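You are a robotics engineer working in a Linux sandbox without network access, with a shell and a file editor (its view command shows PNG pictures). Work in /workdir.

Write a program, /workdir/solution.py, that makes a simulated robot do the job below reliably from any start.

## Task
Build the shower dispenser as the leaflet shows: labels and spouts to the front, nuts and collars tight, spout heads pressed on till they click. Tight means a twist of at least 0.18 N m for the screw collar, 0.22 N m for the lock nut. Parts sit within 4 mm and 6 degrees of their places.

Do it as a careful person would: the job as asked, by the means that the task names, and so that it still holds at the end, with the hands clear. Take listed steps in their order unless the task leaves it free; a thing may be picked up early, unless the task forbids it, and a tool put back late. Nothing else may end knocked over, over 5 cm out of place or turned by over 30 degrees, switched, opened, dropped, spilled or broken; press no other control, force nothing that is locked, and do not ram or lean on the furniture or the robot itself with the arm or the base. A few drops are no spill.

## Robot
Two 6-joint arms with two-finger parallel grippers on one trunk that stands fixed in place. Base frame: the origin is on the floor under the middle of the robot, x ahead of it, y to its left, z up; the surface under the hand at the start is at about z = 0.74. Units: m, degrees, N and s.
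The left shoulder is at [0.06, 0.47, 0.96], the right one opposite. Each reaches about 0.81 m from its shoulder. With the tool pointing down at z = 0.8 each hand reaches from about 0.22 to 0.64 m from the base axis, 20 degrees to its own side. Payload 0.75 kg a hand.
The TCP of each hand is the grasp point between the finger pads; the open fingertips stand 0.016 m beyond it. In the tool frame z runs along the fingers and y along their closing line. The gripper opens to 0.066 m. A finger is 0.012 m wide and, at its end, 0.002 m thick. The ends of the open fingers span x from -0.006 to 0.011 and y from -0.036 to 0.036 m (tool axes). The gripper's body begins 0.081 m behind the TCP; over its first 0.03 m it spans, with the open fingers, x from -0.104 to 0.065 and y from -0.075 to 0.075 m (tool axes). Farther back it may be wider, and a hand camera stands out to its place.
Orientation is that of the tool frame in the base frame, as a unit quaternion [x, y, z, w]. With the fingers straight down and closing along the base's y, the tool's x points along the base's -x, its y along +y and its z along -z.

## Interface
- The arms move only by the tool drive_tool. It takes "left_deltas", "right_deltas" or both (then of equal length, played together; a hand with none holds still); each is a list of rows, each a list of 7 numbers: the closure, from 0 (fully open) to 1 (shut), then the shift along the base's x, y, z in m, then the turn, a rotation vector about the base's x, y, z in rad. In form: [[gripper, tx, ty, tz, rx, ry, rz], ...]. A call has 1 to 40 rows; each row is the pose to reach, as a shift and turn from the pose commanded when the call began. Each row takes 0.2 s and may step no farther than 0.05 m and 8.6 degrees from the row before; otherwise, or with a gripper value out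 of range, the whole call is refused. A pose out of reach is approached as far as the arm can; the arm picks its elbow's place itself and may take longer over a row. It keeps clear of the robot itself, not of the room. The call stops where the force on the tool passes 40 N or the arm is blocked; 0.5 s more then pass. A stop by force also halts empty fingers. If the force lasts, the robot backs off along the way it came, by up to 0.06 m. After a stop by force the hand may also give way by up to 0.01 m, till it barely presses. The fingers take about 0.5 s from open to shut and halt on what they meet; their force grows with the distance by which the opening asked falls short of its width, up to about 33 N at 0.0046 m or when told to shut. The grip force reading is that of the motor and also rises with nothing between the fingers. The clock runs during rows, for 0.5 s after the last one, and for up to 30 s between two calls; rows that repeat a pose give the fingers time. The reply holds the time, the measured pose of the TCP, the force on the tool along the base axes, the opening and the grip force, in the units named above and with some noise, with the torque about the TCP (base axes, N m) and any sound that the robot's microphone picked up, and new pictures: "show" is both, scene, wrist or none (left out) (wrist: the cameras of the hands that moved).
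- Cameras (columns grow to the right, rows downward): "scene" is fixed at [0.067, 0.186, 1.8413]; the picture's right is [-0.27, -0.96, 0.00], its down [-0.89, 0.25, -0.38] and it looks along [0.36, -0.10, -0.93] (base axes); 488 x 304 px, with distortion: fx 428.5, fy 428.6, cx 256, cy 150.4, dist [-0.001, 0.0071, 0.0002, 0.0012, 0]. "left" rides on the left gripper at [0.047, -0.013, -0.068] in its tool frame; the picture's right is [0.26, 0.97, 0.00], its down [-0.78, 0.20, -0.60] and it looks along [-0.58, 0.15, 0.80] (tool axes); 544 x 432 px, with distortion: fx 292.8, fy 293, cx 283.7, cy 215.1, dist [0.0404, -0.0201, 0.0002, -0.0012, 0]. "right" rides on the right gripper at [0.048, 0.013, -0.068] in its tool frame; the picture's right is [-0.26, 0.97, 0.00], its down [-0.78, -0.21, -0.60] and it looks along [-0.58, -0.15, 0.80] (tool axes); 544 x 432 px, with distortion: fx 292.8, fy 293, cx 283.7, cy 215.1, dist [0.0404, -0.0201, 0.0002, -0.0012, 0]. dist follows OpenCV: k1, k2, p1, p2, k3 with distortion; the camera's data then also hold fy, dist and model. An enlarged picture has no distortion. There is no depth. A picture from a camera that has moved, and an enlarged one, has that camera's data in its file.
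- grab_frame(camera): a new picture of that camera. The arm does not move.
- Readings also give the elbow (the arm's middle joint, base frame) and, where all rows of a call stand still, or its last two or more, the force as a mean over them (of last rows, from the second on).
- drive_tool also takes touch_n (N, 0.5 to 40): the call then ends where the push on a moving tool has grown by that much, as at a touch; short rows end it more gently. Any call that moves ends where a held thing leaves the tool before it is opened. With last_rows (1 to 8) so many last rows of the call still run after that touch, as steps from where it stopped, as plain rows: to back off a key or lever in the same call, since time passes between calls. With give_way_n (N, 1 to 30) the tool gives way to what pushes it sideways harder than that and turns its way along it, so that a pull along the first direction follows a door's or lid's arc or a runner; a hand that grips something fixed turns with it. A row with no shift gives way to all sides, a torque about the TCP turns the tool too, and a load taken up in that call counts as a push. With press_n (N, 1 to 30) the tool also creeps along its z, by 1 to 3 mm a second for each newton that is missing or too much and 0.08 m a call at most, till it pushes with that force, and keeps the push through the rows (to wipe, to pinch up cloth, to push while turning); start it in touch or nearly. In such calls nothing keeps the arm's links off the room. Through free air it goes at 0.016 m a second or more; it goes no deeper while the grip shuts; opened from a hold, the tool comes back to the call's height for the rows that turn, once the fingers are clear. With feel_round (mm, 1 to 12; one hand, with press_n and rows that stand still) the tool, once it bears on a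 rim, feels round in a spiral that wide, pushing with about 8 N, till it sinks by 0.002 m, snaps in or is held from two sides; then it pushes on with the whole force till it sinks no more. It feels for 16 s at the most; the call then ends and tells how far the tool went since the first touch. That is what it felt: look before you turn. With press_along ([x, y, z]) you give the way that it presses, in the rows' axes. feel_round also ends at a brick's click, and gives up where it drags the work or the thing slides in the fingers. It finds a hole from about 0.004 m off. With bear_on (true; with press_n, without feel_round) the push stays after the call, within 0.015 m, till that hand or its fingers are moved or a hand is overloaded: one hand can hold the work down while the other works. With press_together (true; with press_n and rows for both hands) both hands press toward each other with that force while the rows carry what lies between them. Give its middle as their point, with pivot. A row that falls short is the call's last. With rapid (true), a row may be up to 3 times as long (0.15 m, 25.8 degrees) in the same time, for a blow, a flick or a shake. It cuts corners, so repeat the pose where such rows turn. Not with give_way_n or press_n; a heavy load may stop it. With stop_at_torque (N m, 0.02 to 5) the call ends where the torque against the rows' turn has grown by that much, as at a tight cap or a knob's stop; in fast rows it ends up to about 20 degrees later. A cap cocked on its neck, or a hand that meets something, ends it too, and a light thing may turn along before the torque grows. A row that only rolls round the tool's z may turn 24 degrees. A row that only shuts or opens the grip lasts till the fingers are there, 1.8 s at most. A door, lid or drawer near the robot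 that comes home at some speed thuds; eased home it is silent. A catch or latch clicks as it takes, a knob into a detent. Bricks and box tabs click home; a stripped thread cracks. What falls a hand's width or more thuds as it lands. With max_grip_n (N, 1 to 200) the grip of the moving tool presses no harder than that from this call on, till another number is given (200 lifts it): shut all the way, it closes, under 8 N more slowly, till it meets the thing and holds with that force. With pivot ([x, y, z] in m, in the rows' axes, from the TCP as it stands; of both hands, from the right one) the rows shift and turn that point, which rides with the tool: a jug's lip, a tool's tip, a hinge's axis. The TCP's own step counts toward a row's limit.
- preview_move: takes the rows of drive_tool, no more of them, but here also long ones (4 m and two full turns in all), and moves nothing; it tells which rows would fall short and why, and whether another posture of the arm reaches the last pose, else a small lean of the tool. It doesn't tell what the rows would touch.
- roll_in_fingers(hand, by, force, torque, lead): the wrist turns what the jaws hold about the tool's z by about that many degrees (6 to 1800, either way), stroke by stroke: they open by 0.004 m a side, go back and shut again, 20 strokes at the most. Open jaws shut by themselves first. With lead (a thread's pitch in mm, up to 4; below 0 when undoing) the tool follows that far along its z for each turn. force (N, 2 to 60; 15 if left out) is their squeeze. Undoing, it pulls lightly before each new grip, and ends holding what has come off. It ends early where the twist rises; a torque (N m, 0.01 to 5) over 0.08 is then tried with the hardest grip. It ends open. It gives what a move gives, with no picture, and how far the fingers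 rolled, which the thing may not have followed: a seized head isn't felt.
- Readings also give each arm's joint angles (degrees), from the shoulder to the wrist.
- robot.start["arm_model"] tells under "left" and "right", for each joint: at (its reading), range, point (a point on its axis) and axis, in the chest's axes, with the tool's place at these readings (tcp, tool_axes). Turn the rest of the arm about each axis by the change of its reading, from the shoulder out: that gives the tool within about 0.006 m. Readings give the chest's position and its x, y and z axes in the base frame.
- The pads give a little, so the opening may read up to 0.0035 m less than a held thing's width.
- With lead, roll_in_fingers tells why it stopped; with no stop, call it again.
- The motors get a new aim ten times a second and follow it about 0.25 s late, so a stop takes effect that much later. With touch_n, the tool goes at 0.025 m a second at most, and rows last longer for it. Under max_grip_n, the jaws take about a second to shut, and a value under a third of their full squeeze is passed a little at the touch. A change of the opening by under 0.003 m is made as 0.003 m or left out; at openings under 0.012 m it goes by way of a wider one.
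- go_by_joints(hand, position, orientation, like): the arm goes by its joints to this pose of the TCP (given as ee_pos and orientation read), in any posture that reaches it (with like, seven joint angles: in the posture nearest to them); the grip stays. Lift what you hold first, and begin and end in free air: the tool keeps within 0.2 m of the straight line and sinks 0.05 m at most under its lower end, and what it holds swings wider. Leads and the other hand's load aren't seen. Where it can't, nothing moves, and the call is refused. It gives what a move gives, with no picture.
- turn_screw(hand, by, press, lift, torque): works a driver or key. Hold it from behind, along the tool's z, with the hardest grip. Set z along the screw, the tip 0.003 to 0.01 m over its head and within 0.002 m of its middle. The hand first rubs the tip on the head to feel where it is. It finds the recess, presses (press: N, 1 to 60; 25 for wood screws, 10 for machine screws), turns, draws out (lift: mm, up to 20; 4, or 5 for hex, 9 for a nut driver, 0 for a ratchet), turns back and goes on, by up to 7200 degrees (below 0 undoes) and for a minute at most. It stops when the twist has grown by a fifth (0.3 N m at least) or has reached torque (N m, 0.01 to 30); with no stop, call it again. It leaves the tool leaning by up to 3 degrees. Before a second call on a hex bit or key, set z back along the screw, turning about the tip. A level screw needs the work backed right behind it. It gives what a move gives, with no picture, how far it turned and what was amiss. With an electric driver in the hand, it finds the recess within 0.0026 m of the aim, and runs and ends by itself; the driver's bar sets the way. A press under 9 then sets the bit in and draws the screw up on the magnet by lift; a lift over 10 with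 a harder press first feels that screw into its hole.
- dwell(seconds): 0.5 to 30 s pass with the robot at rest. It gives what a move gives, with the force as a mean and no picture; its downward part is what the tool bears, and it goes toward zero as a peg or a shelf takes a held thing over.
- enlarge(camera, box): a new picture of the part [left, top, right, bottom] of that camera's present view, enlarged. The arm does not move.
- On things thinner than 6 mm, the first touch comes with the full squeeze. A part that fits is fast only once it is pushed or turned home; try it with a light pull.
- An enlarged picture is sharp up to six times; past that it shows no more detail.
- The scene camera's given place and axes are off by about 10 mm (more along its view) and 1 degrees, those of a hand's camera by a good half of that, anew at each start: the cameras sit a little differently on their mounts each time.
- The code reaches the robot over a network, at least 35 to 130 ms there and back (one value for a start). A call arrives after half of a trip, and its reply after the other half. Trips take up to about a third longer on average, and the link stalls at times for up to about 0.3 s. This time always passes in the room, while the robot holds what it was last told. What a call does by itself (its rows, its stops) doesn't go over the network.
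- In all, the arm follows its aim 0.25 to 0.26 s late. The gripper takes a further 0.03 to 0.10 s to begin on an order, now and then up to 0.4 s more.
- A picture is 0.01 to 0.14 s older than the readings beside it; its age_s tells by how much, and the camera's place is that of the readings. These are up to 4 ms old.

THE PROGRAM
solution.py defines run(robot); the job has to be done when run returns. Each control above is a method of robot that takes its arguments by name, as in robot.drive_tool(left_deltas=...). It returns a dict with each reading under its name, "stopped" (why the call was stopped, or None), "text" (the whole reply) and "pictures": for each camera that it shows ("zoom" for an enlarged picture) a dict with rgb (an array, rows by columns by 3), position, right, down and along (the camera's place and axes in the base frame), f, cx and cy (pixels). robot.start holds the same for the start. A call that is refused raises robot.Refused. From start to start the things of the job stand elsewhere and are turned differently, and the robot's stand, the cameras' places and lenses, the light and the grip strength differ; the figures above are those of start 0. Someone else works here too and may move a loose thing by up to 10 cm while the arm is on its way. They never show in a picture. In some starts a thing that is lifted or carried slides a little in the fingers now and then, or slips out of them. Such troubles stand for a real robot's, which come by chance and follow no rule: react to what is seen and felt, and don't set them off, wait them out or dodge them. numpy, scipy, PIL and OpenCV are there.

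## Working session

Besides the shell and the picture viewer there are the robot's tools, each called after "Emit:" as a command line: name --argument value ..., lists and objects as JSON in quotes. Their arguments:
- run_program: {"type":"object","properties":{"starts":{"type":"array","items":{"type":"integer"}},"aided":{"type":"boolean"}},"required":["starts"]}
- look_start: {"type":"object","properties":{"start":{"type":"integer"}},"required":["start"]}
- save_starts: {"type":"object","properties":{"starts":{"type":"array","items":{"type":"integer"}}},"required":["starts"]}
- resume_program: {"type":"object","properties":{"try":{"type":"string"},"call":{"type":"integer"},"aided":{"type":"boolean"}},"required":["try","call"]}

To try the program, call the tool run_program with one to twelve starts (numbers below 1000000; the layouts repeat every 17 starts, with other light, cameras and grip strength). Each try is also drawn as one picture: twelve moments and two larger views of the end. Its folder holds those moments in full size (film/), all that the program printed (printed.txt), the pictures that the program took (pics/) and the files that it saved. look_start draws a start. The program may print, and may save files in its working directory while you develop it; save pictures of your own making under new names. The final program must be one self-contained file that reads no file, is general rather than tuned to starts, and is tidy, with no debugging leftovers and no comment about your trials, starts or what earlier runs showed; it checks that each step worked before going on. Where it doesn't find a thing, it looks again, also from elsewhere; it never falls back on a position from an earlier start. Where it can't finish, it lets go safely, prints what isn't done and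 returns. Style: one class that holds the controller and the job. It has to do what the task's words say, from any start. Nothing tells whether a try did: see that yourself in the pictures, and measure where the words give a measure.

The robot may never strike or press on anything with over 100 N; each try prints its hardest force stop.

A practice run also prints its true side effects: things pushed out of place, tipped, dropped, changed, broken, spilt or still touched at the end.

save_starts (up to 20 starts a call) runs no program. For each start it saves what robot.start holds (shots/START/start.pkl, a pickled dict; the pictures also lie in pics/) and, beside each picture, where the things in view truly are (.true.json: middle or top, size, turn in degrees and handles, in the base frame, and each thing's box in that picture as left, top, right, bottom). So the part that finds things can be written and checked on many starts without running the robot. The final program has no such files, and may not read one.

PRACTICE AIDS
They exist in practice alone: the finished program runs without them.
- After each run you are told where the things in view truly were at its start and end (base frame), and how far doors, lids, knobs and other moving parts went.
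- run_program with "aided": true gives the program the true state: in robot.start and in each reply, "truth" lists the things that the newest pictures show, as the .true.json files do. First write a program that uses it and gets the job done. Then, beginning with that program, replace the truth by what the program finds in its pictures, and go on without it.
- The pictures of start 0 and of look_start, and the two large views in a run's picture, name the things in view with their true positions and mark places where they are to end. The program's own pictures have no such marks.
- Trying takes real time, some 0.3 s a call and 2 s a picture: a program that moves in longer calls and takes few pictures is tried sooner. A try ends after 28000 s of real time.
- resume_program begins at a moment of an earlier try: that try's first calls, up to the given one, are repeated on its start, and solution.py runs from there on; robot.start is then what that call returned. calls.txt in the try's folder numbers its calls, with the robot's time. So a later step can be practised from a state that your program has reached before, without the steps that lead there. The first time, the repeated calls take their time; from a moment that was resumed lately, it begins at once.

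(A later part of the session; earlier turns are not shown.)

```bash
cd /workdir; cat src/i_move.py src/j_work.py
```

```text
    # ------------------------------------------------------------ finding a way

    def obstacles(self, hand):
        load = self.loads[hand]
        return [one for one in self.things + self.unknown if not load or one is not load.part]

    def room(self, hand, joints):
        """The least room that the arm and its load have at these readings."""
        load = self.loads[hand]
        balls = arm_balls(hand, self.true_joints(hand, joints), load.width if load else self.opening(hand))
        if load:
            balls = np.r_[balls, shape_balls(load.part.shape, self.tool(hand, joints) @ load.hold)]
        return clearances(balls, self.obstacles(hand)).min()

    def stretch(self, hand, start, end):
        """Readings from start to end; a load stays upright on the way. None where that cannot be."""
        if not self.loads[hand]:
            return joint_path(hand, start, end)
        first, last = self.tool(hand, start), self.tool(hand, end)
        wrists = [apply(pose, (0, 0, -TOOL_LENGTH)) for pose in (first, last)]
        yaw = yaw_of(last @ inverse(first))
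        rest = rotvec(turn_z(-yaw) @ (last @ inverse(first))[:3, :3])
        for swing in (yaw, yaw - np.sign(yaw) * 2 * np.pi):
            count = 1 + int(max(norm(wrists[1] - wrists[0]) + 0.15 * abs(swing), 0.3 * (abs(swing) + norm(rest))) / 0.028)
            path = [start]
            for share in np.arange(1, count + 1) / count:
                axes = turn_z(share * swing) @ turn(share * rest) @ first[:3, :3]
                wrist = wrists[0] + share * (wrists[1] - wrists[0])
                joints = self.joints_for(hand, frame(wrist + TOOL_LENGTH * axes[:, 2], axes), path[-1])
                if joints is None or abs(joints - path[-1]).max() > 20 * DEG:
                    break
                path.append(joints)
            if len(path) > count and abs(path[-1] - end).max() < 2 * DEG:
                return path[1:-1] + [end]
        return None

    def lifted(self, hand, joints, height, aside=(0, 0, 0), yaw=0.0):
        """The readings with the tool raised to a height, drawn toward the shoulder where it must be."""
        pose = self.tool(hand, joints)
        pose = frame(pose[:3, 3] + aside + max(0.0, height - pose[2, 3]) * UP, turn_z(yaw) @ pose[:3, :3])
        inward = unit((shoulder_of(hand) - pose[:3, 3]) * (1, 1, 0))
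        for pull in np.arange(0, 0.2, 0.01):
            found = self.joints_for(hand, shifted(pose, pull * inward), joints)
            if found is not None and found[2] > 24 * DEG:
                return found
        return None

    def route(self, hand, start, goal, margins=(0.02, 0.012, 0.006), tries=150):
        """A path of readings that keeps clear of everything, by the first margin that it can; None if there is none."""
        ends = [(self.tool(hand, joints), self.room(hand, joints)) for joints in (start, goal)]

        def is_clear(joints, margin):
            pose = self.tool(hand, joints)
            aways = [(norm((pose - end)[:3, 3]) + 0.05 * norm((pose - end)[:3, :3]), room) for end, room in ends]
            return self.room(hand, joints) > min([margin] + [room - 2 * MM + 6 * margin * away for away, room in aways])

        def detours():
            yield []
            for height in np.arange(min(end[2, 3] for end, _ in ends) + 0.04, 1.16, 0.04):
                yield [self.lifted(hand, joints, height) for joints in (start, goal)]
            for _ in range(tries):
                height, aside = self.random.uniform(0.9, 1.2), self.random.normal(0, (0.07, 0.1, 0))
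                middle = self.lifted(hand, (start, goal)[self.random.integers(2)], height, aside, self.random.normal())
                raised = [self.lifted(hand, joints, self.random.uniform(height - 0.15, height)) for joints in (start, goal)]
                yield [raised[0], middle, raised[1]]

        for margin, stops in ((margin, stops) for margin in margins for stops in detours()):
            if any(stop is None for stop in stops) or not all(is_clear(stop, margin) for stop in stops):
                continue
            corners = [start] + stops + [goal]
            pieces = [self.stretch(hand, *pair) for pair in zip(corners, corners[1:])]
            if None in pieces:
                continue
            path = [joints for piece in pieces for joints in piece + piece[-1:]]
            if all(is_clear(joints, margin) and is_clear((joints + before) / 2, margin)
                   for before, joints in zip([start] + path, path)):
                return path
        return None

    def travel(self, hand, goal):
        """Go round everything to a pose or to joint readings."""
        goal = self.joints_for(hand, goal) if goal.ndim == 2 else goal
        path = None if goal is None else self.route(hand, self.joints[hand], goal)
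        if path is None:
            raise RuntimeError("no clear way for the %s arm" % hand)
        if self.drive({hand: path})["stopped"]:
            raise RuntimeError("the %s arm was stopped on its way" % hand)

    def line_to(self, hand, pose, step, start=None):
        """Readings along a straight line to a pose."""
        joints = self.joints[hand] if start is None else start
        first = self.tool(hand, joints)
        move = gap(first, pose)
        count, path = 1 + int(max(norm(move[:3]), 0.3 * norm(move[3:])) / step), []
        for share in np.arange(1, count + 1) / count:
            joints = self.joints_for(hand, first @ nudge(share * move), joints)
            if joints is None:
                raise RuntimeError("out of the %s arm's reach" % hand)
            path.append(joints)
        return path

    def glide(self, hand, pose, step=0.015, **options):
        path = self.line_to(hand, pose, step)
        return self.drive({hand: path + path[-1:]}, **options)

    def steady(self, hand, pose, point, tolerance, tries=4):
        """Go to a pose again until a point of the tool stands over its place within the tolerance."""
        for _ in range(tries):
            miss = apply(self.tool(hand), point) - apply(pose, point)
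            if norm(miss * (1, 1, 0.6)) < tolerance:
                break
            self.glide(hand, pose)

    def park(self, hand):
        if abs(self.joints[hand] - self.park_joints(hand)).max() > 5 * DEG:
            self.travel(hand, self.park_joints(hand))

    # ------------------------------------------------------------ choosing grasps

    def grasp_options(self, part, place, slack, keys=None, quick=False):
        """The cost, the best azimuth and the opening of every grasp that a hand can make on the part at this place."""
        sort, options = part.sort, {}
        near = [one for one in self.things + self.unknown if one is not part and is_near(one, place.pose)]
        near.append(thing(part.name, part.shape, place.pose))
        for hand, (index, way) in itertools.product(HANDS, enumerate(sort.grips)):
            for lean, azimuth in itertools.product(way.leans, way.azimuths):
                key = (hand, index, lean, azimuth % sort.period)
                if keys is not None and key not in keys or quick and azimuth % 45:
                    continue
                pose = place.pose @ grasp_pose(way, azimuth, lean)
                cost, bound = way.cost + (lean / 45) ** 2, options.get(key, (np.inf,))[0]
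                steps = []
                for shift in ((place.depth + HOVER) * UP, 0, -0.03 * pose[:3, 2], -STAND_OFF * pose[:3, 2])[:4 - 3 * quick]:
                    steps.append(self.joints_for(hand, shifted(pose, shift), steps[0] if steps else None))
                    cost += strain(steps[-1]) / (1 if quick else 3)
                    if cost >= bound:
                        break
                for joints in steps:
                    if not quick and cost < bound:
                        balls = arm_balls(hand, self.true_joints(hand, joints), gape(way, slack))
                        cost += crowding(balls, near) / 2
                if cost < bound:
                    options[key] = (cost, azimuth, gape(way, slack))
        return options

    def table_rests(self, part):
        """Free places on the table where a part can be set down for another grasp."""
        others = [one for one in self.things if one is not part and one.name != "table"]
        rests = []
        for _ in range(1500):
            x, y = self.base[:2, 3] + self.random.uniform((-0.22, -0.42), (0.1, 0.42))
            pose = flat(x, y, self.random.uniform(-np.pi, np.pi))
            if x > 0.22 and clearances(shape_balls(part.shape, pose), others).min() > 0.02:
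                rests.append(berth(pose))
        return rests[:160]

    def has_way(self, leg):
        """Whether the part can be carried as the leg plans it."""
        hand, way = leg.hand, leg.way
        ends = [shifted(place.pose @ grasp_pose(way, azimuth, leg.lean), (place.depth + HOVER) * UP)
                for place, azimuth in ((leg.part, leg.azimuth), (leg.place, leg.end_azimuth))]
        ends = [self.joints_for(hand, pose) for pose in ends]
        self.loads[hand] = SimpleNamespace(part=leg.part, width=way.width, hold=inverse(grasp_pose(way, leg.azimuth, leg.lean)))
        path = all(end is not None for end in ends) and self.route(hand, *ends, (0.012,), 15)
        self.loads[hand] = None
        return bool(path)

    def plan_leg(self, part, goal, rests=None):
        """The next carry that brings a part toward its goal: straight there, or to a rest on the way.

        Its cost is endless where there is none.
        """
        def legs_between(starts, ends, place):
            return [SimpleNamespace(cost=starts[key][0] + ends[key][0] + sum(
                                        hand == key[0] and abs(lean - key[2]) < 10 for hand, lean in part.failures),
                                    part=part, hand=key[0], way=part.sort.grips[key[1]], lean=key[2],
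                                    azimuth=starts[key][1], gape=starts[key][2], place=place, final=place is goal,
                                    end_azimuth=ends[key][1], span=ends[key][-1])
                    for key in starts if key in ends]

        def relays(rest, quick):
            options = self.grasp_options(part, rest, WIDE_SLACK, starts.keys() | ends.keys(), quick)
            onward = min(cheapest(legs_between(options, ends, goal)).cost, 40 + 50 * norm((rest.pose - goal.pose)[:2, 3]))
            legs = legs_between(starts, options, rest)
            for leg in legs:
                leg.cost += RELAY_COST + onward
            return legs

        def first_with_way(legs):
            return next(filter(self.has_way, sorted(legs, key=lambda leg: leg.cost)[:10]), cheapest([]))

        screwed = part.sort.thread and goal.rise
        ends = self.stroke_options(part, goal) if screwed else self.grasp_options(part, goal, NARROW_SLACK)
        if screwed and is_started(part, goal):
            return cheapest(legs_between(ends, ends, goal))
        starts = self.grasp_options(part, part, WIDE_SLACK)
        for key, (cost, *rest) in self.grasp_options(part, part, NARROW_SLACK).items():
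            starts.setdefault(key, (cost + 2, *rest))
        direct = first_with_way(legs_between(starts, ends, goal))
        if not starts or not ends or direct.cost < RELAY_COST + 2:
            return direct
        rests = sorted(self.table_rests(part) if rests is None else rests, key=lambda rest: cheapest(relays(rest, True)).cost)
        return cheapest([direct, first_with_way([leg for rest in rests[:12] for leg in relays(rest, False)])])
    # ------------------------------------------------------------ following parts in pictures

    def fit_thing(self, views, one, spread, about=None, guesses=60):
        """Fit a thing's edges; it may shift and turn about a frame, by default its own, with this spread."""
        about = one.pose if about is None else about
        inner = inverse(about) @ one.pose
        others = [(other.shape, other.pose) for other in self.things
                  if other is not one and other.name != "table"
                  and norm((other.pose - one.pose)[:2, 3]) < 0.3]

        def pose(values):
            return about @ nudge(values) @ inner

        fit = fit_edges([(view, lambda values, view=view: visible_edges(one.shape, pose(values), view.camera[:3, 3], others),
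                          lambda values, view=view: inverse(view.camera) @ pose(values)) for view in views],
                        spread, guesses)
        fit.pose = pose(fit.values)
        return fit

    def see_resting(self, view, part, spread=4 * MM, rise=0.7 * MM):
        """Note the pose of a part that stands upright about where it is thought to be."""
        turns = 0.01 * DEG if part.sort.period < 90 else spread / (0.03 + part.shape.high[1])
        fit = self.fit_thing([view], part, [spread, spread, rise, 0.2 * DEG, 0.2 * DEG, turns])
        if fit.share < 0.3:
            raise RuntimeError("the %s is not where it was" % part.name)
        part.pose = flat(*fit.pose[:2, 3], yaw_of(fit.pose), fit.pose[2, 3])

    def holds(self, hand):
        load = self.loads[hand]
        return bool(load) and self.opening(hand) > least_width(load.way)

    def see_load(self, hand):
        """Look how the part sits in the fingers; it is taken to have slid only where that fits clearly better."""
        load = self.loads[hand]
        if not self.holds(hand):
            raise RuntimeError("the %s slipped out" % load.part.name)
        is_round = load.way.is_round
        play = gap(load.spot, load.grasp @ load.hold @ load.spot) * (1, 0, 1, 0, 1, is_round)
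        load.hold = inverse(load.grasp) @ load.spot @ nudge(play) @ inverse(load.spot)
        view = self.look(hand)
        load.part.pose = self.tool(hand) @ load.hold
        firm, slid = (self.fit_thing([view], load.part, [shift * MM, 0.3 * MM, shift * MM, 0.25 * DEG, tilt * DEG,
                                                         (tilt if is_round else 0.4) * DEG], load.part.pose @ load.spot, 100)
                      for shift, tilt in ((0.7, 0.8), (3.5, 4)))
        fit = slid if slid.share > firm.share + 0.06 else firm
        if fit.share > 0.3:
            load.part.pose, load.hold = fit.pose, inverse(self.tool(hand)) @ fit.pose

    # ------------------------------------------------------------ picking and placing

    def reach_for(self, leg):
        """Bring the open fingers round a part, looking at it on the way."""
        part, hand, grasp = leg.part, leg.hand, grasp_pose(leg.way, leg.azimuth, leg.lean)
        if part.shape.high[1] > 0.05:
            self.see_resting(self.peer(part.pose[:3, 3], [hand], UP), part)
        self.set_fingers({hand: leg.gape}, max_grip_n=200)
        self.travel(hand, part.pose @ grasp @ frame((0, 0, -STAND_OFF)))
        self.see_resting(self.look(hand), part)
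        self.glide(hand, part.pose @ grasp @ frame((0, 0, -0.028)))
        self.see_resting(self.look(hand), part, 2 * MM)
        self.glide(hand, part.pose @ grasp, 8 * MM)
        self.steady(hand, part.pose @ grasp, leg.way.pads, 1.2 * MM, 2)
        if gap(self.tool(hand), part.pose @ grasp)[2] > 4 * MM:
            raise RuntimeError("the fingers do not get round the %s" % part.name)

    def pick(self, leg):
        part, hand, way, grasp = leg.part, leg.hand, leg.way, grasp_pose(leg.way, leg.azimuth, leg.lean)
        self.reach_for(leg)
        self.set_fingers({hand: 0})
        width, origin = self.opening(hand), part.pose
        if not least_width(way) < width < way.width + 2.5 * MM:
            raise RuntimeError("the fingers missed the %s" % part.name)
        self.loads[hand] = SimpleNamespace(part=part, way=way, width=width, grasp=grasp,
                                           hold=inverse(self.tool(hand)) @ part.pose,
                                           spot=frame(axes=turn_z(leg.azimuth * DEG)) @ frame(way.point))
        self.glide(hand, shifted(origin @ grasp, (part.depth + HOVER) * UP), 8 * MM)
        self.see_load(hand)

    def tool_for(self, hand, pose, height=0.0):
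        """The tool's pose that puts the load at a pose, or so far above it."""
        return shifted(pose, height * UP) @ inverse(self.loads[hand].hold)

    def lower(self, hand, pose):
        """Lower the load step by step till it is down or held up; gives its height over the pose."""
        part = self.loads[hand].part
        height = aim = (part.pose - pose)[2, 3]
        while height > 1.5 * MM and height - aim < 6.5 * MM:
            aim = min(max(height - 10 * MM, -3 * MM), aim - 2 * MM)
            stopped = self.glide(hand, self.tool_for(hand, pose, aim), 3 * MM, free=False)["stopped"]
            if stopped or not self.holds(hand):
                raise RuntimeError("the %s was stopped or slipped on its way down" % part.name)
            height = (part.pose - pose)[2, 3]
        return height

    def insert(self, hand, pose, depth):
        """Bring the load from above into its place, trying in a spiral where it sticks; gives where it went in."""
        load, height = self.loads[hand], depth + 3 * MM
        is_long = load.part.shape.high[1] > 0.05
        for tap in itertools.chain(range(12), range(20)):
            if is_long or tap % 6 == 0:
                self.see_load(hand)
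            aside = turn_z(2.4 * tap) @ (0.65 * MM * np.sqrt(tap), 0, 0)
            tried = pose @ frame(aside, turn_z(0.3 * DEG * np.sin(tap)))
            above = self.tool_for(hand, tried, height)
            self.glide(hand, above, 6 * MM)
            self.steady(hand, above, load.hold[:3, 3], (1.2 if tap else 0.7) * MM, 3)
            stuck = self.lower(hand, tried)
            if stuck < min(3.5 * MM, 0.6 * depth or 1):
                return tried
            height = stuck + 5 * MM
            self.glide(hand, self.tool_for(hand, tried, height), 6 * MM, free=False)
        raise RuntimeError("the %s does not go into its place" % load.part.name)

    def let_go(self, hand, way):
        """Open the fingers and draw them back, or else up, as far as the arm reaches."""
        self.loads[hand] = None
        self.set_fingers({hand: gape(way, NARROW_SLACK)})
        for length, step in ((0.03, 8 * MM), (STAND_OFF - 0.03, 0.015)):
            tool = self.tool(hand)
            for back in (-tool[:3, 2], unit(UP - tool[:3, 2]), UP, unit(shoulder_of(hand) - tool[:3, 3])):
                if self.joints_for(hand, shifted(tool, length * back), self.joints[hand]) is not None:
                    self.glide(hand, shifted(tool, length * back), step)
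                    break

    def press_on(self, hand, pose):
        """Press the load down, harder and harder, until it clicks."""
        for force in range(7, 26, 3):
            if "snap" in self.sounds:
                return
            goal = self.line_to(hand, self.tool_for(hand, pose), 1)[-1]
            lead = -force * jacobian(hand, goal, pose[:3, 3])[2] / STIFFNESS
            self.drive({hand: [goal] * 3}, free=False, lead=lead)
        if "snap" not in self.sounds:
            raise RuntimeError("the %s does not click" % self.loads[hand].part.name)

    def carry(self, leg):
        """Take a part to the leg's place, fasten it there if it is to be, and look how it sits."""
        part, hand, place = leg.part, leg.hand, leg.place
        pose = place.pose @ frame(axes=turn_z((leg.end_azimuth - leg.azimuth) * DEG))
        screwed = place.rise and part.sort.thread
        self.park(other_hand(hand))
        if screwed and is_started(part, place):
            part.pose = frame(part.pose[:3, 3], pose[:3, :3])
            self.reach_for(leg)
        else:
            self.pick(leg)
            self.travel(hand, self.tool_for(hand, pose, place.depth + HOVER))
            self.sounds.clear()
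            entered = self.insert(hand, shifted(pose, place.rise * UP), place.depth - place.rise)
            pose = frame((pose[:3, 3] + entered[:3, 3] - place.rise * UP) / 2, pose[:3, :3])
        if screwed:
            self.screw_on(leg, frame(pose[:3, 3], place.pose[:3, :3]))
        elif place.rise:
            self.press_on(hand, pose)
        self.let_go(hand, leg.way)
        part.pose, part.depth = pose, place.depth
        self.see_resting(self.look(hand), part, 2 * MM, 1.5 * MM)
```

```bash
cd /workdir; cat src/k_screw.py src/l_stock.py src/m_job.py; cat devjob.py
```

```text
    # ------------------------------------------------------------ screwing

    def stroke_options(self, part, place):
        """For each hand and lean, the best arc to turn a part through at this place: cost, start, opening, span."""
        way, options, step, count = part.sort.grips[0], {}, 7.5, 48
        opening = gape(way, NARROW_SLACK)
        others = [one for one in self.things if one is not part and is_near(one, place.pose)]
        for hand, lean in itertools.product(HANDS, LEANS):
            rolls, costs = [], []
            for index in range(count):
                pose = place.pose @ grasp_pose(way, -step * index, lean)
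                joints = self.joints_for(hand, pose)
                cost = (strain(joints) + strain(self.joints_for(hand, shifted(pose, (place.depth + HOVER) * UP)))) / 2
                if cost < np.inf:
                    balls = arm_balls(hand, self.true_joints(hand, joints), opening)
                    cost += (crowding(balls + (0, 0, 0, 3 * MM), others)
                             + crowding(balls, [thing(part.name, part.shape, place.pose)])) / 2
                costs.append(cost)
                rolls.append(0 if joints is None else joints[5])
            for first, steps in itertools.product(range(count), range(4, 21, 2)):
                arc = np.arange(first, first + steps + 1) % count
                cost = np.take(costs, arc).mean() + (lean / 45) ** 2 + 240 / (step * steps)
                smooth = abs(np.diff(np.take(rolls, arc))).max() < 30 * DEG
                if smooth and cost < options.get((hand, 0, lean, 0), (np.inf,))[0]:
                    options[hand, 0, lean, 0] = (cost, 360 - step * first, opening, step * steps)
        return options

    def twist(self, hand, pose, grasp, start, end, **options):
        """Turn the hand about a part's axis, in degrees, as far as it reaches; gives the azimuth that it got to."""
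        path = [self.joints[hand]]
        for azimuth in np.linspace(start, end, 2 + int(abs(end - start) / 6.5))[1:]:
            joints = self.joints_for(hand, pose @ frame(axes=turn_z(azimuth * DEG)) @ grasp, path[-1])
            path += [] if joints is None else [joints]
        stopped = self.drive({hand: path[1:] + path[-1:]}, free=self.closures[hand] < 1, **options)["stopped"]
        if stopped and "torque" not in stopped:
            raise RuntimeError("the %s hand was stopped in a turn" % hand)
        middle = (start + end) / 2
        return middle + wrap(yaw_of(inverse(pose) @ self.tool(hand) @ inverse(grasp)) / DEG - middle, 360)

    def torque(self, hand):
        """The wrist's torque against tightening."""
        axis = self.tool(hand)[:3, 2]
        return np.dot(self.reply[hand + "_moment"], axis) / axis[2]

    def screw_on(self, leg, seat):
        """Start a held part on its thread, then turn it down stroke by stroke till the wrist feels it tight."""
        part, hand, way, rise, start = leg.part, leg.hand, leg.way, leg.place.rise, leg.end_azimuth
        grasp, thread = grasp_pose(way, 0, leg.lean), part.sort.thread
        azimuth, height = start, (part.pose - seat)[2, 3]
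        if self.loads[hand]:
            held = frame(axes=turn_z(-leg.azimuth * DEG)) @ inverse(self.loads[hand].hold)
            self.loads[hand], height = None, rise
            azimuth = self.twist(hand, shifted(seat, (rise - 3 * MM) * UP), held, start, start - leg.span)
        idle, best, seated, turned = [], 0.0, False, 0.0
        while turned < 1.6 * thread.turns + 2:
            turned += max(start - azimuth, 20) / 360
            part.pose = pose = shifted(seat, max(0.0, height - rise * turned / thread.turns) * UP)
            self.set_fingers({hand: gape(way, NARROW_SLACK)}, max_grip_n=200)
            self.twist(hand, pose, grasp, azimuth, start)
            self.steady(hand, pose @ grasp_pose(way, start, leg.lean), way.pads, (1.2 if seated else 2) * MM, 3)
            self.set_fingers({hand: 0}, max_grip_n=200 if seated else 16)
            if self.opening(hand) < least_width(way):
                raise RuntimeError("the fingers missed the %s" % part.name)
            if seated:
                twists = [0.0]
                for aim in start - np.arange(4, min(leg.span, 60) + 1, 4):
                    azimuth = self.twist(hand, pose, grasp, aim + 4, aim)
                    twists.append(self.torque(hand) - np.median(idle or [0.2]))
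                    if twists[-1] > thread.aim and twists[-2] > thread.enough or self.opening(hand) < least_width(way):
                        break
                held_twist = np.minimum(twists[1:], twists[:-1]).max()
                if held_twist > thread.enough and (max(twists) > thread.aim or best > thread.enough):
                    return
                best, seated = held_twist, max(twists) > 0.12
            else:
                azimuth = self.twist(hand, pose, grasp, start, start - leg.span, stop_at_torque=0.12)
                seated = bool(self.reply["stopped"])
                idle += [] if seated else [self.torque(hand)]
        raise RuntimeError("the %s does not come tight" % part.name)
    # ------------------------------------------------------------ taking stock

    def survey(self):
        """Pictures of the table's two ends from above; they also tell each camera's colour cast."""
        views = []
        for x, y, lean in ((0.25, 0.5, -12), (0.39, 0.55, 0), (0.52, 0.52, 0), (0.59, 0.4, 18), (0.48, 0.26, 0),
                           (0.36, 0.28, 0), (0.25, 0.26, -15)):
            poses = {hand: frame((x, SIDE[hand] * y, 1.08), tool_axes(0, lean * DEG)) for hand in HANDS}
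            self.swing({hand: self.joints_for(hand, pose) for hand, pose in poses.items()})
            views += [self.look(hand) for hand in HANDS]
        grid = level_grid(self.base[:2, 3] - (0.03, 0), (0.22, 0.6), 0.01)
        for hand in HANDS:
            maps = [from_above(view, grid, TABLE) for view in views if view.hand == hand]
            self.whites[hand] = np.median(np.concatenate([picture[seen] for picture, seen in maps]), 0)
        return views

    def candidates(self, part, views, grid, stances, places):
        """The likeliest poses of a part, on the table or in one of some places, each fitted to its best pictures."""
        others, fits = [one for one in self.things if one is not part], []
        guesses = [(score, pose, berth(pose @ inverse(stance), part.sort.depth * (stance is part.sort.stance)))
                   for stance in stances for score, pose in likely_poses(views, others, grid, part.sort, stance, 3)]
        guesses += [(0.25, shifted(place.pose, place.rise / 2 * UP), place) for place in places]
        turns = 1 * MM / part.shape.high[1] if part.sort.period > 60 else 1e-4
        for score, part.pose, place in guesses:
            spread = [2 * MM, 2 * MM + 0.05 * part.shape.high[1], 0.7 * MM + place.rise / 2, 0.1 * DEG, 0.1 * DEG, turns]
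            fit = self.fit_thing(best_views(views, others, part, 4), part, spread, place.pose)
            fit.worth, fit.depth = score * fit.share * (fit.share > 0.36), place.depth
            fits.append(fit)
        return sorted(fits, key=lambda fit: -fit.worth)

    def find(self, part, views, grid, stances, places=()):
        """Find a part on a piece of the table; in doubt, look at the likely places and at those least seen."""
        for attempt in range(9):
            fits = self.candidates(part, views, grid, stances, places)
            if fits[0].worth > 0.13 - 0.01 * attempt:
                part.pose, part.depth = fits[0].pose, fits[0].depth
                return
            if attempt % 2:
                cover = cv2.blur(fuse_level(views, [], grid, TABLE + 0.02)[2], (25, 25))
                cover = cover + self.random.uniform(0, 0.02, cover.shape) + (grid[..., 0] < 0.2)
                spot = np.r_[grid.reshape(-1, 2)[cover.argmin()], TABLE]
            else:
                spot = apply(fits[attempt // 2 % len(fits)].pose, part.shape.high * UP)
            try:
                views.append(self.peer(spot, side=None if attempt else UP))
            except RuntimeError as trouble:
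                print(trouble)
        raise RuntimeError("the %s was not found" % part.name)

    def read_label(self, flask, views):
        """Take the face of a flask that most likely bears the label as its front; look at it till that is sure."""
        for _ in range(4):
            side = unit(0.7 * UP - flask.pose[:3, 0])
            views = views or [self.peer(apply(flask.pose, 0.06 * UP), side=side)]
            flask.faces = flask.faces + sum(label_signs(view, self.things, flask) for view in views)
            face, views = flask.faces.argmax(), []
            flask.pose, flask.faces = flask.pose @ frame(axes=turn_z(face * np.pi / 2)), np.roll(flask.faces, -face)
            if flask.faces[0] - flask.faces[1:].max() > 0.2:
                return

    def take_stock(self, views):
        """Find the leaflet, every part and the racks that some of them stand in."""
        views = [self.locate_view(view) for view in views + self.survey()]
        table = level_grid((0.51, 0), (0.34, 0.7), CELL)
        behind = level_grid(self.base[:2, 3] + (0.2, 0), (0.16, 0.4), CELL)
        for sort in [LEAFLET] + FLASKS + [PUMP] * 3 + [YOKE, PAN, GRID] + SIGNS + [HEAD] * 3 + [NUT] * 2 + [COLLAR] * 3:
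            part = thing(sort.name, sort.shape, None, sort)
            beside = [level_grid(one.pose[:2, 3], (0.15, 0.15), CELL) for one in self.things if one.depth == sort.depth > 0]
            self.find(part, views, behind if sort is LEAFLET else beside[0] if beside else table, [sort.stance])
            self.things.append(part)
        for shape, sorts in ((SIGN_RACK, SIGNS), (PUMP_RACK, [PUMP]), (YOKE_RESTS, [YOKE])):
            places = np.array([part.pose[:2, 3] for part in self.parts(*sorts)])
            along = np.linalg.svd(places - places.mean(0))[2][0] if len(places) > 1 else self.parts(*sorts)[0].pose[:2, 1]
            self.things.append(thing("rack", shape, flat(*places.mean(0), np.arctan2(-along[0], along[1]))))
        self.unknown = []
        self.slots = [berth(part.pose, part.depth) for part in self.things if part.depth]
        for flask in self.parts(*FLASKS):
            self.read_label(flask, views)

    def parts(self, *sorts):
        return [one for sort in sorts for one in self.things if one.sort is sort]
    # ------------------------------------------------------------ the job

    def seat(self, x, y, z, depth, rise=0.0):
        """A place on the base, given in millimetres."""
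        return berth(self.base @ frame(np.array([x, y, z]) * MM), depth * MM, rise * MM)

    def leaflet_steps(self):
        """The leaflet's steps in their order; each lists sorts of part with their seats."""
        return [[(PAN, self.seat(-80.1, 0, 6, 6))],
                [(GRID, self.seat(-80.1, 0, 10, 14))],
                [(sort, self.seat(-42, y, 22, 14)) for sort, y in zip(SIGNS, POCKETS)][::-1],
                [(sort, self.seat(0, y, 6, 30)) for sort, y in zip(FLASKS, POCKETS)][::-1],
                [(YOKE, self.seat(0, 0, 112.3, 25))],
                [(NUT, self.seat(0, y, 116.3, 9.5, 4.5)) for y in POSTS],
                [(PUMP, self.seat(0, y, 18.4, 119)) for y in POCKETS],
                [(COLLAR, self.seat(0, y, 124, 46.3, 6.2)) for y in POCKETS],
                [(HEAD, self.seat(0, y, 160.3, 10.5, 4.7)) for y in POCKETS]]

    def sits(self, part, seat):
        """Whether a part was last seen well within the tolerances of its seat."""
        miss = gap(seat.pose, part.pose)
        return (norm(miss[:3]) < 3.5 * MM and norm(miss[3:5]) < 4 * DEG
                and (part.sort.period < 90 or abs(wrap(miss[5], part.sort.period * DEG)) < 4 * DEG))

    def tenants(self, seat):
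        """The parts that stand in a seat without being done."""
        return [one for one in self.things if one.sort and not one.home and norm((one.pose - seat.pose)[:3, 3]) < 0.015]

    def clearing_leg(self):
        """A leg that brings out a small part which the dispenser would wall in as it grows."""
        ghost, legs = thing("the dispenser to be", ASSEMBLY, self.base), []

        def room(place):
            return distances(ASSEMBLY, apply(inverse(self.base), place.pose[None, :3, 3]))[0]

        for part in self.parts(NUT, COLLAR, HEAD):
            if room(part) < 0.15 and not self.parts(YOKE)[0].home:
                self.unknown = [ghost]
                walled_in = all(option[0] > 5 for option in self.grasp_options(part, part, WIDE_SLACK).values())
                self.unknown = []
                if walled_in:
                    rests = [rest for rest in self.table_rests(part) if room(rest) > 0.15]
                    rests.sort(key=lambda rest: norm((rest.pose - part.pose)[:2, 3]))
                    legs += [self.plan_leg(part, rest, []) for rest in rests[:12:2]]
        return cheapest(legs)

    def next_leg(self, step, last):
        """The next leg for the first open seat of a step that a grasp is found for; the last part moved comes first."""
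        leg = self.clearing_leg()
        for sort, seat in step:
            if leg.cost < np.inf or seat.filled:
                continue
            rests = [rest for _, rest in step if not rest.filled] + [slot for slot in self.slots if slot.depth == sort.depth]
            rests = [rest for rest in rests if not (rest is seat or self.tenants(rest))]
            parts = [part for part in self.tenants(seat) or self.things if part.sort is sort and not part.home]
            for chosen in ([part for part in parts if part is last], parts):
                if leg.cost == np.inf:
                    leg = cheapest([self.plan_leg(part, seat, rests if sort.depth else None) for part in chosen])
        if leg.cost == np.inf:
            raise RuntimeError("no grasp is found")
        return leg

    def do_step(self, step):
        """Fill a step's seats, and start over with a part where something does not work out."""
        part = None
        for _ in range(8 + 6 * len(step)):
            leg = self.next_leg(step, part)
            part, origin = leg.part, berth(leg.part.pose, leg.part.depth)
            seated = leg.final and any(seat is leg.place for _, seat in step)
            try:
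                self.carry(leg)
                if seated and part.name.endswith("flask"):
                    part.faces = np.clip(part.faces, -0.2, 0.1)
                    self.read_label(part, [])
                part.home = leg.place.filled = seated and self.sits(part, leg.place)
            except RuntimeError as trouble:
                print("Starting over: %s." % trouble)
                part.failures.append((leg.hand, leg.lean))
                self.free_hand(leg.hand, leg.way, [origin, leg.place])
                self.find_again(part, [origin, leg.place])
            if all(seat.filled for _, seat in step):
                return
        raise RuntimeError("the %s could not be fitted" % part.name)

    def free_hand(self, hand, way, places):
        """Draw the load out of any of these places and set it down in the first one, or else on the table."""
        load = self.loads[hand]
        for rest in places[:1] + self.table_rests(load.part)[:30] if self.holds(hand) else []:
            try:
                for place in places + [rest]:
                    miss = (load.part.pose - place.pose)[:3, 3]
                    if norm(miss[:2]) < 0.02 and miss[2] < place.depth + HOVER / 2:
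                        self.glide(hand, shifted(self.tool(hand), (place.depth + HOVER - miss[2]) * UP), 8 * MM)
                self.travel(hand, self.tool_for(hand, rest.pose, rest.depth + HOVER))
                self.insert(hand, rest.pose, rest.depth)
                break
            except RuntimeError:
                if not self.holds(hand):
                    break
        self.let_go(hand, way)

    def find_again(self, part, places):
        """Look for a part about where it last was: in one of these places or on the table."""
        last = flat(*part.pose[:2, 3], yaw_of(part.pose), part.pose[2, 3])
        places = [berth(frame(place.pose[:3, 3], last[:3, :3]), place.depth, place.rise)
                  for place in places if norm((place.pose - last)[:2, 3]) < 0.03]
        self.things = [one for one in self.things if one is not part]
        self.unknown = [thing("anything near", NEAR_LOAD, flat(*last[:2, 3]))]
        spot = places[0].pose[:3, 3] if places else np.r_[last[:2, 3], TABLE]
        views = [self.peer(spot + shift, side=unit(UP + 6 * np.array(shift))) for shift in ((-0.05, 0, 0), (0, 0.04, 0))]
        stances = [np.eye(4), part.sort.stance] if part.sort.depth else [np.eye(4)]
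        self.find(part, views, level_grid(last[:2, 3], (0.16, 0.16), CELL), stances, places)
        self.things.append(part)
        self.unknown = []
        if part.name.endswith("flask"):
            part.faces = np.zeros(4)
            self.read_label(part, views)

    def build(self):
        self.take_stock(self.get_ready())
        self.steps = self.leaflet_steps()
        for step in self.steps:
            self.do_step(step)
        for hand in HANDS:
            self.park(hand)
exec(open('/workdir/lib.py').read())
class Dev(DispenserJob):
    def __init__(s,robot):
        sys.stdout=open('log.txt','w',buffering=1); s.views=[]; s.t0=time.time(); s.tag=''; s.extra={}
        super().__init__(robot)
    def look(s,hand,box=None):
        v=super().look(hand,box); v.tag=s.tag; v.call=s.robot.n; v.meta={k:x for k,x in vars(v).items() if k not in('rgb','free','blurred')}; s.views.append(v.meta)
        return v
    def zoom_at(s,hand,P,k):
        p=dict(cx=283.7,cy=215.1,f=292.8); c=apply(inverse(s.tool(hand)@s.mount(hand)),P)
        u=p['cx']+p['f']*c[0]/c[2]; v=p['cy']+p['f']*c[1]/c[2]; w,h=544/k/2,432/k/2
        u=np.clip(u,w,544-w); v=np.clip(v,h,432-h); return s.look(hand,[u-w,v-h,u+w,v+h])
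    def save(s,name='x'):
        pickle.dump(dict(views=s.views,sightings=s.sightings,mounts=s.mounts,errors=s.errors,base=s.base,extra=s.extra,rec=s.robot.rec if isinstance(s.robot,Count) else None,moves=getattr(s,'moves',None)),open(name+'.pkl','wb'))
def loadx(path):
    D=pickle.load(open(_g.glob(path+'/x.pkl')[0],'rb')); D['views']=[unpack(d) for d in D['views']]; return D
def which(robot):
    p=robot.start['left_ee_pos']+robot.start['right_ee_pos'] if isinstance(robot.start['left_ee_pos'],list) else np.r_[robot.start['left_ee_pos'],robot.start['right_ee_pos']]
    P=[pickle.load(open(f'/workdir/shots/{s}/start.pkl','rb')) for s in range(17)]
    return int(np.argmin([norm(np.r_[q['left_ee_pos'],q['right_ee_pos']]-p) for q in P]))
CORN=np.array([(x,y,z) for x in (-.104,.07) for y in (-.075,.075) for z in (-.06,-.13)]+[(0,-.035,.016),(0,.035,.016)])
def offline(path):
    D=loadx(path); j=DispenserJob.__new__(DispenserJob); j.__dict__.update(D); j.drifts={h:np.zeros(6) for h in HANDS}; return j
SIGN,FLASK=SIGNS[0],FLASKS[0]
KIND={'flask':FLASK,'sign':SIGN,'pan':PAN,'grid':GRID,'yoke':YOKE,'nut':NUT,'insert':PUMP,'collar':COLLAR,'head':HEAD}
def furnish(j,s,extra=()):
    """dev: things from the truth"""
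    j.things=j.things[:2]+[thing('base',BASE,j.base),thing('leaflet',LEAFLET,j.base@frame((.19,0,0),turn_y(20*DEG)))]
    for t in truth(s):
        k=KIND[t['name'].split()[-1]]; P=flat(*t['centre'][:2],(t['yaw']+90)*DEG,{SIGN.name:.744,PUMP.name:.748,YOKE.name:.752}.get(k.name,.74))
        if k is HEAD: P=P@frame((.0165,0,0))
        p=thing(t['name'],k.shape,P,k); p.depth={SIGN.name:.01,PUMP.name:.119}.get(k.name,0.); j.things.append(p)
    for k,x,y,a in extra: j.things.append(thing(k.name,k.shape,flat(x,y,a*DEG),k))
    for k,S in ((SIGN,SIGN_RACK),(PUMP,PUMP_RACK),(YOKE,YOKE_RESTS)):
        Q=[p.pose for p in j.things if p.sort is k]; c=np.mean([q[:2,3] for q in Q],0); j.things.append(thing(k.name+' rack',S,flat(*c,yaw_of(Q[0]))))
def parts(j,k): return [p for p in j.things if p.sort is k]
def legstr(l): return f'{l.hand[0]} g{round(l.way.width*1e3)} lean{l.lean} az{l.azimuth}>{l.end_azimuth} c{l.cost:.1f}'
class Count:
    def __init__(s,r,n=0): s.r=r; s.n=n; s.rec=[(n,'start',{},{a:b for a,b in r.start.items() if a not in('pictures','arm_model')})]; s.start=r.start; s.Refused=r.Refused
    def __getattr__(s,k):
        f=getattr(s.r,k)
        def g(**kw):
            s.n+=1; r=f(**kw)
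            s.rec.append((s.n,k,kw,{a:b for a,b in r.items() if a!='pictures'})); return r
        return g
class Lab(Dev):
    def __init__(s,robot,resume=None):
        if resume is None: super().__init__(Count(robot)); s.npic=0; return
        sys.stdout=open('log.txt','w',buffering=1); s.__dict__.update(pickle.load(open(resume,'rb'))); s.views=[]; s.t0=time.time(); s.robot=Count(robot,s.ncall)
        K={k.name:k for k in list(KIND.values())+SIGNS+FLASKS+[LEAFLET]}
        for t in s.things:
            if t.sort is not None: t.sort=K[t.sort.name]; t.shape=t.sort.shape
    def mark(s,name):
        s.ncall=s.robot.n; d={k:v for k,v in s.__dict__.items() if k not in('robot','views','moves')}; d['reply']={k:v for k,v in s.reply.items() if k!='pictures'}
        pickle.dump(d,open(f'{name}_{s.ncall}.ck','wb')); print('== MARK',name,s.ncall,'real',round(time.time()-s.t0),'cpu',round(time.process_time()),'sim',round(s.reply['t']))
    quiet=False
    def candidates(s,*a):
        s.quiet=True; F=super().candidates(*a); s.quiet=False; P=F[0].pose
        print(' cand',a[0].name,[f'{f.worth:.2f}/{f.share:.2f}' for f in F],f3(P[:3,3],1e3),round(yaw_of(P)/DEG),round(tilt_of(P)/DEG)); return F
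    def fit_thing(s,views,one,spread,about=None,guesses=60):
        f=super().fit_thing(views,one,spread,about,guesses)
        if s.quiet: return f
        s.npic+=1; v=views[0]
        print(f'  fit#{s.npic} {one.name} {"rest" if about is None else "held"} share {f.share:.2f} n{f.count}',six(f.values),s.tr(SimpleNamespace(name=one.name,pose=f.pose,shape=one.shape,sort=one.sort)))
        px=pixels_of(v,apply(f.pose,visible_edges(one.shape,f.pose,v.camera[:3,3])[0])); im=draw(v,px[shows(v,px)],1,.6)[::-1,::-1].copy()
        cv2.putText(im,f'{s.npic} {one.name} {f.share:.2f}',(5,20),0,.6,(255,255,0),2); cv2.imwrite(f'fit{s.npic:03d}.jpg',im[...,::-1]); v.meta.setdefault('fits',[]).append((s.npic,one.name,one.pose,f.pose,about,spread)); return f
    def carry(s,l):
        p=l.part; s.mark('c%02d'%s.ncarry); s.ncarry+=1
        print('CARRY',p.name,legstr(l),'span',l.span if p.sort.thread else '','to',f3(gap(s.base,l.place.pose)[:3],1e3)); s.place=l.place; super().carry(l); print(' RESULT',p.name,six(gap(l.place.pose,p.pose)),s.tr(p))
    ncarry=0
    def read_label(s,f,V):
        n=s.robot.n; r=super().read_label(f,V); print(' label',f.name,f3(f.faces),'calls',s.robot.n-n,'yaw',round(yaw_of(f.pose)/DEG)); return r
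    def lower(s,h,pose):
        r=super().lower(h,pose); s.ntap+=1; L=s.loads[h]; print(f'  TAP {s.ntap} stuck {r*1e3:.1f} at',six(gap(s.place.pose,L.part.pose))[[0,1,3,4,5]],s.tr(L.part)); return r
    def insert(s,*a):
        s.ntap=0; r=super().insert(*a); print(' INSERTED',s.loads[a[0]].part.name,'taps',s.ntap); return r
    def tr(s,p):
        T=[t for t in getattr(s,'truth',None) or [] if t['name']==p.name]
        if not T: return ''
        c=apply(p.pose,(p.shape.low+p.shape.high)/2); t=min(T,key=lambda t:norm(t['centre']-c))
        return 'true-est %s yaw %d tilt %s'%(f3(t['centre']-c,1e3).round(1),wrap(t['yaw']+90-yaw_of(p.pose)/DEG,p.sort.period),t.get('tilt',0))
    def twist(s,h,pose,grasp,a,b,**o):
        r=super().twist(h,pose,grasp,a,b,**o)
        if s.closures[h]==1: print(f'   tw {a-r:.0f}/{a-b:.0f} M{s.torque(h):.2f} w{s.opening(h)*1e3:.1f} z{((s.tool(h)@inverse(grasp))[2,3]-pose[2,3])*1e3:.1f}','STOP' if s.reply['stopped'] else '')
        return r
    def go_on(s,last=99):
        K={k.name:k for k in list(KIND.values())+SIGNS+FLASKS+[LEAFLET]}
        s.steps=[[(K[k.name],seat) for k,seat in st] for st in s.steps]
        for st in s.steps[:last]:
            if not all(seat.filled for _,seat in st): s.do_step(st)
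    def glide(s,hand,pose,step=.015,**o):
        r=super().glide(hand,pose,step,**o); L=s.loads[hand]; p=L.hold[:3,3] if L else np.array([.003,0,.009]); T=s.tool(hand)
        print(f'   {s.robot.n} glide{"" if o.get("free",True) else "*"} z{(apply(pose,p)[2]-TABLE)*1e3:.1f} miss',f3(apply(T,p)-apply(pose,p),1e3),'rot',f3(rotvec(T@inverse(pose))/DEG),'Fz %.1f'%r[hand+'_ft_force'][2],r['stopped'] or ''); return r
    def drive(s,paths,free=True,lead=0.,**o):
        b={h:(s.joints[h].copy(),s.aims[h].copy(),s.aims_along(h,paths[h],lead)[-1]) for h in paths}; r=super().drive(paths,free,lead,**o)
        for h in paths: s.moves.append(dict(n=s.robot.n,hand=h,q0=b[h][0],aim0=b[h][1],aim=b[h][2],path=np.array(paths[h]),q=s.joints[h].copy(),after=s.aims[h].copy(),free=free,stopped=r['stopped'],F=r[h+'_ft_force'],M=r[h+'_moment'],load=s.loads[h] and s.loads[h].part.name))
        return r
    moves=[]
    def set_fingers(s,o,**k):
        r=super().set_fingers(o,**k); print('   fingers',{h:(round(w*1e3),r[h+'_gripper_width'],r[h+'_grasp_force']) for h,w in o.items()}); return r
    def note(s,r):
        if 'truth' in r: s.truth=r['truth']
        if r.get('heard'): print('   HEARD',r['heard'])
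        if r.get('stopped') and 'torque' not in r['stopped']: print('   STOPPED',r['stopped'])
        return super().note(r)
    def relink(s):
        for L in s.loads.values():
            if L: assert any(L.part is t for t in s.things)
    def at(s,x,y,z,d): return berth(s.base@frame(np.array([x,y,z])*MM),d*MM)
    def do(s,p,goal,rests=None):
        for k in range(3):
            try:
                l=s.plan_leg(p,goal,rests); print(p.name,legstr(l)); print(' result',six(s.carry(p,l)))
                if l.place is goal: break
            except RuntimeError as e:
                print(' SETBACK',e)
                for h in HANDS:
                    if s.loads[h]: s.let_go(h); k=9
                if k==9: break
        s.mark(p.name.replace(' ','_'))
def fits(run,ids,out='v/a.png',cols=4,scale=.7):
    d=_g.glob(f'/workdir/runs/{run:03d}_*')[0] if isinstance(run,int) else run
    sheet([cv2.imread(f'{d}/fit{i:03d}.jpg')[...,::-1] for i in ids],out,cols,scale)
def observe(j,h,P,want,d=.3,n=3000):
    """dev: put the idle camera at about this direction of view"""
    o=HANDS[1-HANDS.index(h)]; B=arm_balls(o,j.true_joints(o,j.joints[o]),.066); rng=np.random.default_rng(0); best=None
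    for t in range(n):
        az=np.arctan2(want[1],want[0])+rng.normal()*.4
        M=j.viewpoint(h,P,tool_axes(az+rng.normal()*.3,rng.uniform(0,70)*DEG,az),d*rng.uniform(.9,1.3)); q=j.joints_for(h,M)
        if q is None or q[2]<30*DEG: continue
        c=norm(unit(P-(M@j.mount(h))[:3,3])-unit(np.array(want,float)))
        if best is not None and c>best[0] or j.room(h,q)<.02: continue
        A=arm_balls(h,j.true_joints(h,q),.066)
        if (np.linalg.norm(A[:,None,:3]-B[None,:,:3],axis=2)-A[:,None,3]-B[None,:,3]).min()>.07: best=(c,q)
    j.travel(h,best[1])
def peek(j,h,P,k=6):
    v=j.zoom_at(h,P,k); j.npic+=1; cv2.imwrite(f'fit{j.npic:03d}.jpg',cv2.putText(gam(v.rgb)[::-1,::-1,::-1].copy(),f'{j.npic} c{j.robot.n}',(5,20),0,.6,(0,255,255),2)); print('  peek',j.npic)
def plot(series,out='v/a.png',W=1300,H=170):
    """series: list of (name, [arrays])"""
    ims=[]
    for name,ys in series:
        im=np.full((H,W,3),255,np.uint8); lo=min(np.min(y) for y in ys); hi=max(np.max(y) for y in ys)+1e-9
        st=10**np.floor(np.log10((hi-lo)/2)); st*=5 if (hi-lo)/st>12 else 2 if (hi-lo)/st>7 else 1
        Y=lambda v:H-8-(np.asarray(v)-lo)/(hi-lo)*(H-16)
        for g in np.arange(np.ceil(lo/st)*st,hi,st): cv2.line(im,(45,int(Y(g))),(W,int(Y(g))),(210,210,210)); cv2.putText(im,'%g'%round(g,4),(0,int(Y(g))+4),0,.4,(0,0,0))
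        for y,c in zip(ys,((255,0,0),(0,0,255),(0,150,0),(0,150,200))):
            P=np.c_[50+np.arange(len(y))*(W-60)/max(1,len(y)-1),Y(y)].astype(np.int32); cv2.polylines(im,[P],False,c,1,cv2.LINE_AA)
            for q in P: cv2.circle(im,tuple(q),2,c,-1)
        cv2.putText(im,name,(W-200,14),0,.5,(0,0,0)); ims.append(im)
    cv2.imwrite(out,np.vstack(ims))
def scatter(panels,out='v/a.png',W=440,H=330,cols=3):
    ims=[]
    for name,sets in panels:
        im=np.full((H,W,3),255,np.uint8); A=np.concatenate([np.c_[x,y] for x,y in sets if len(x)]); lo=np.percentile(A,.3,0); hi=np.percentile(A,99.7,0)+1e-9
        P=lambda x,y:(int(40+(x-lo[0])/(hi[0]-lo[0])*(W-50)),int(H-20-(y-lo[1])/(hi[1]-lo[1])*(H-30)))
        for a in (0,1):
            st=10**np.floor(np.log10((hi[a]-lo[a])/2)); st*=5 if (hi[a]-lo[a])/st>14 else 2 if (hi[a]-lo[a])/st>7 else 1
            for g in np.arange(np.ceil(lo[a]/st)*st,hi[a],st):
                p,q=(P(g,lo[1]),P(g,hi[1])) if a==0 else (P(lo[0],g),P(hi[0],g)); cv2.line(im,p,q,(220,220,220)); cv2.putText(im,'%g'%round(g,4),(p[0]-8,H-5) if a==0 else (0,p[1]+4),0,.38,(0,0,0))
        for (x,y),c in zip(sets,((255,0,0),(0,0,255),(0,150,0),(0,150,200),(200,0,200),(0,0,0))):
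            for u,v in zip(x,y): cv2.circle(im,P(u,v),1,c,-1)
        cv2.putText(im,name,(50,14),0,.5,(0,0,0)); ims.append(im)
    while len(ims)%cols: ims.append(ims[0]*0)
    cv2.imwrite(out,np.vstack([np.hstack(ims[i:i+cols]) for i in range(0,len(ims),cols)]))
```

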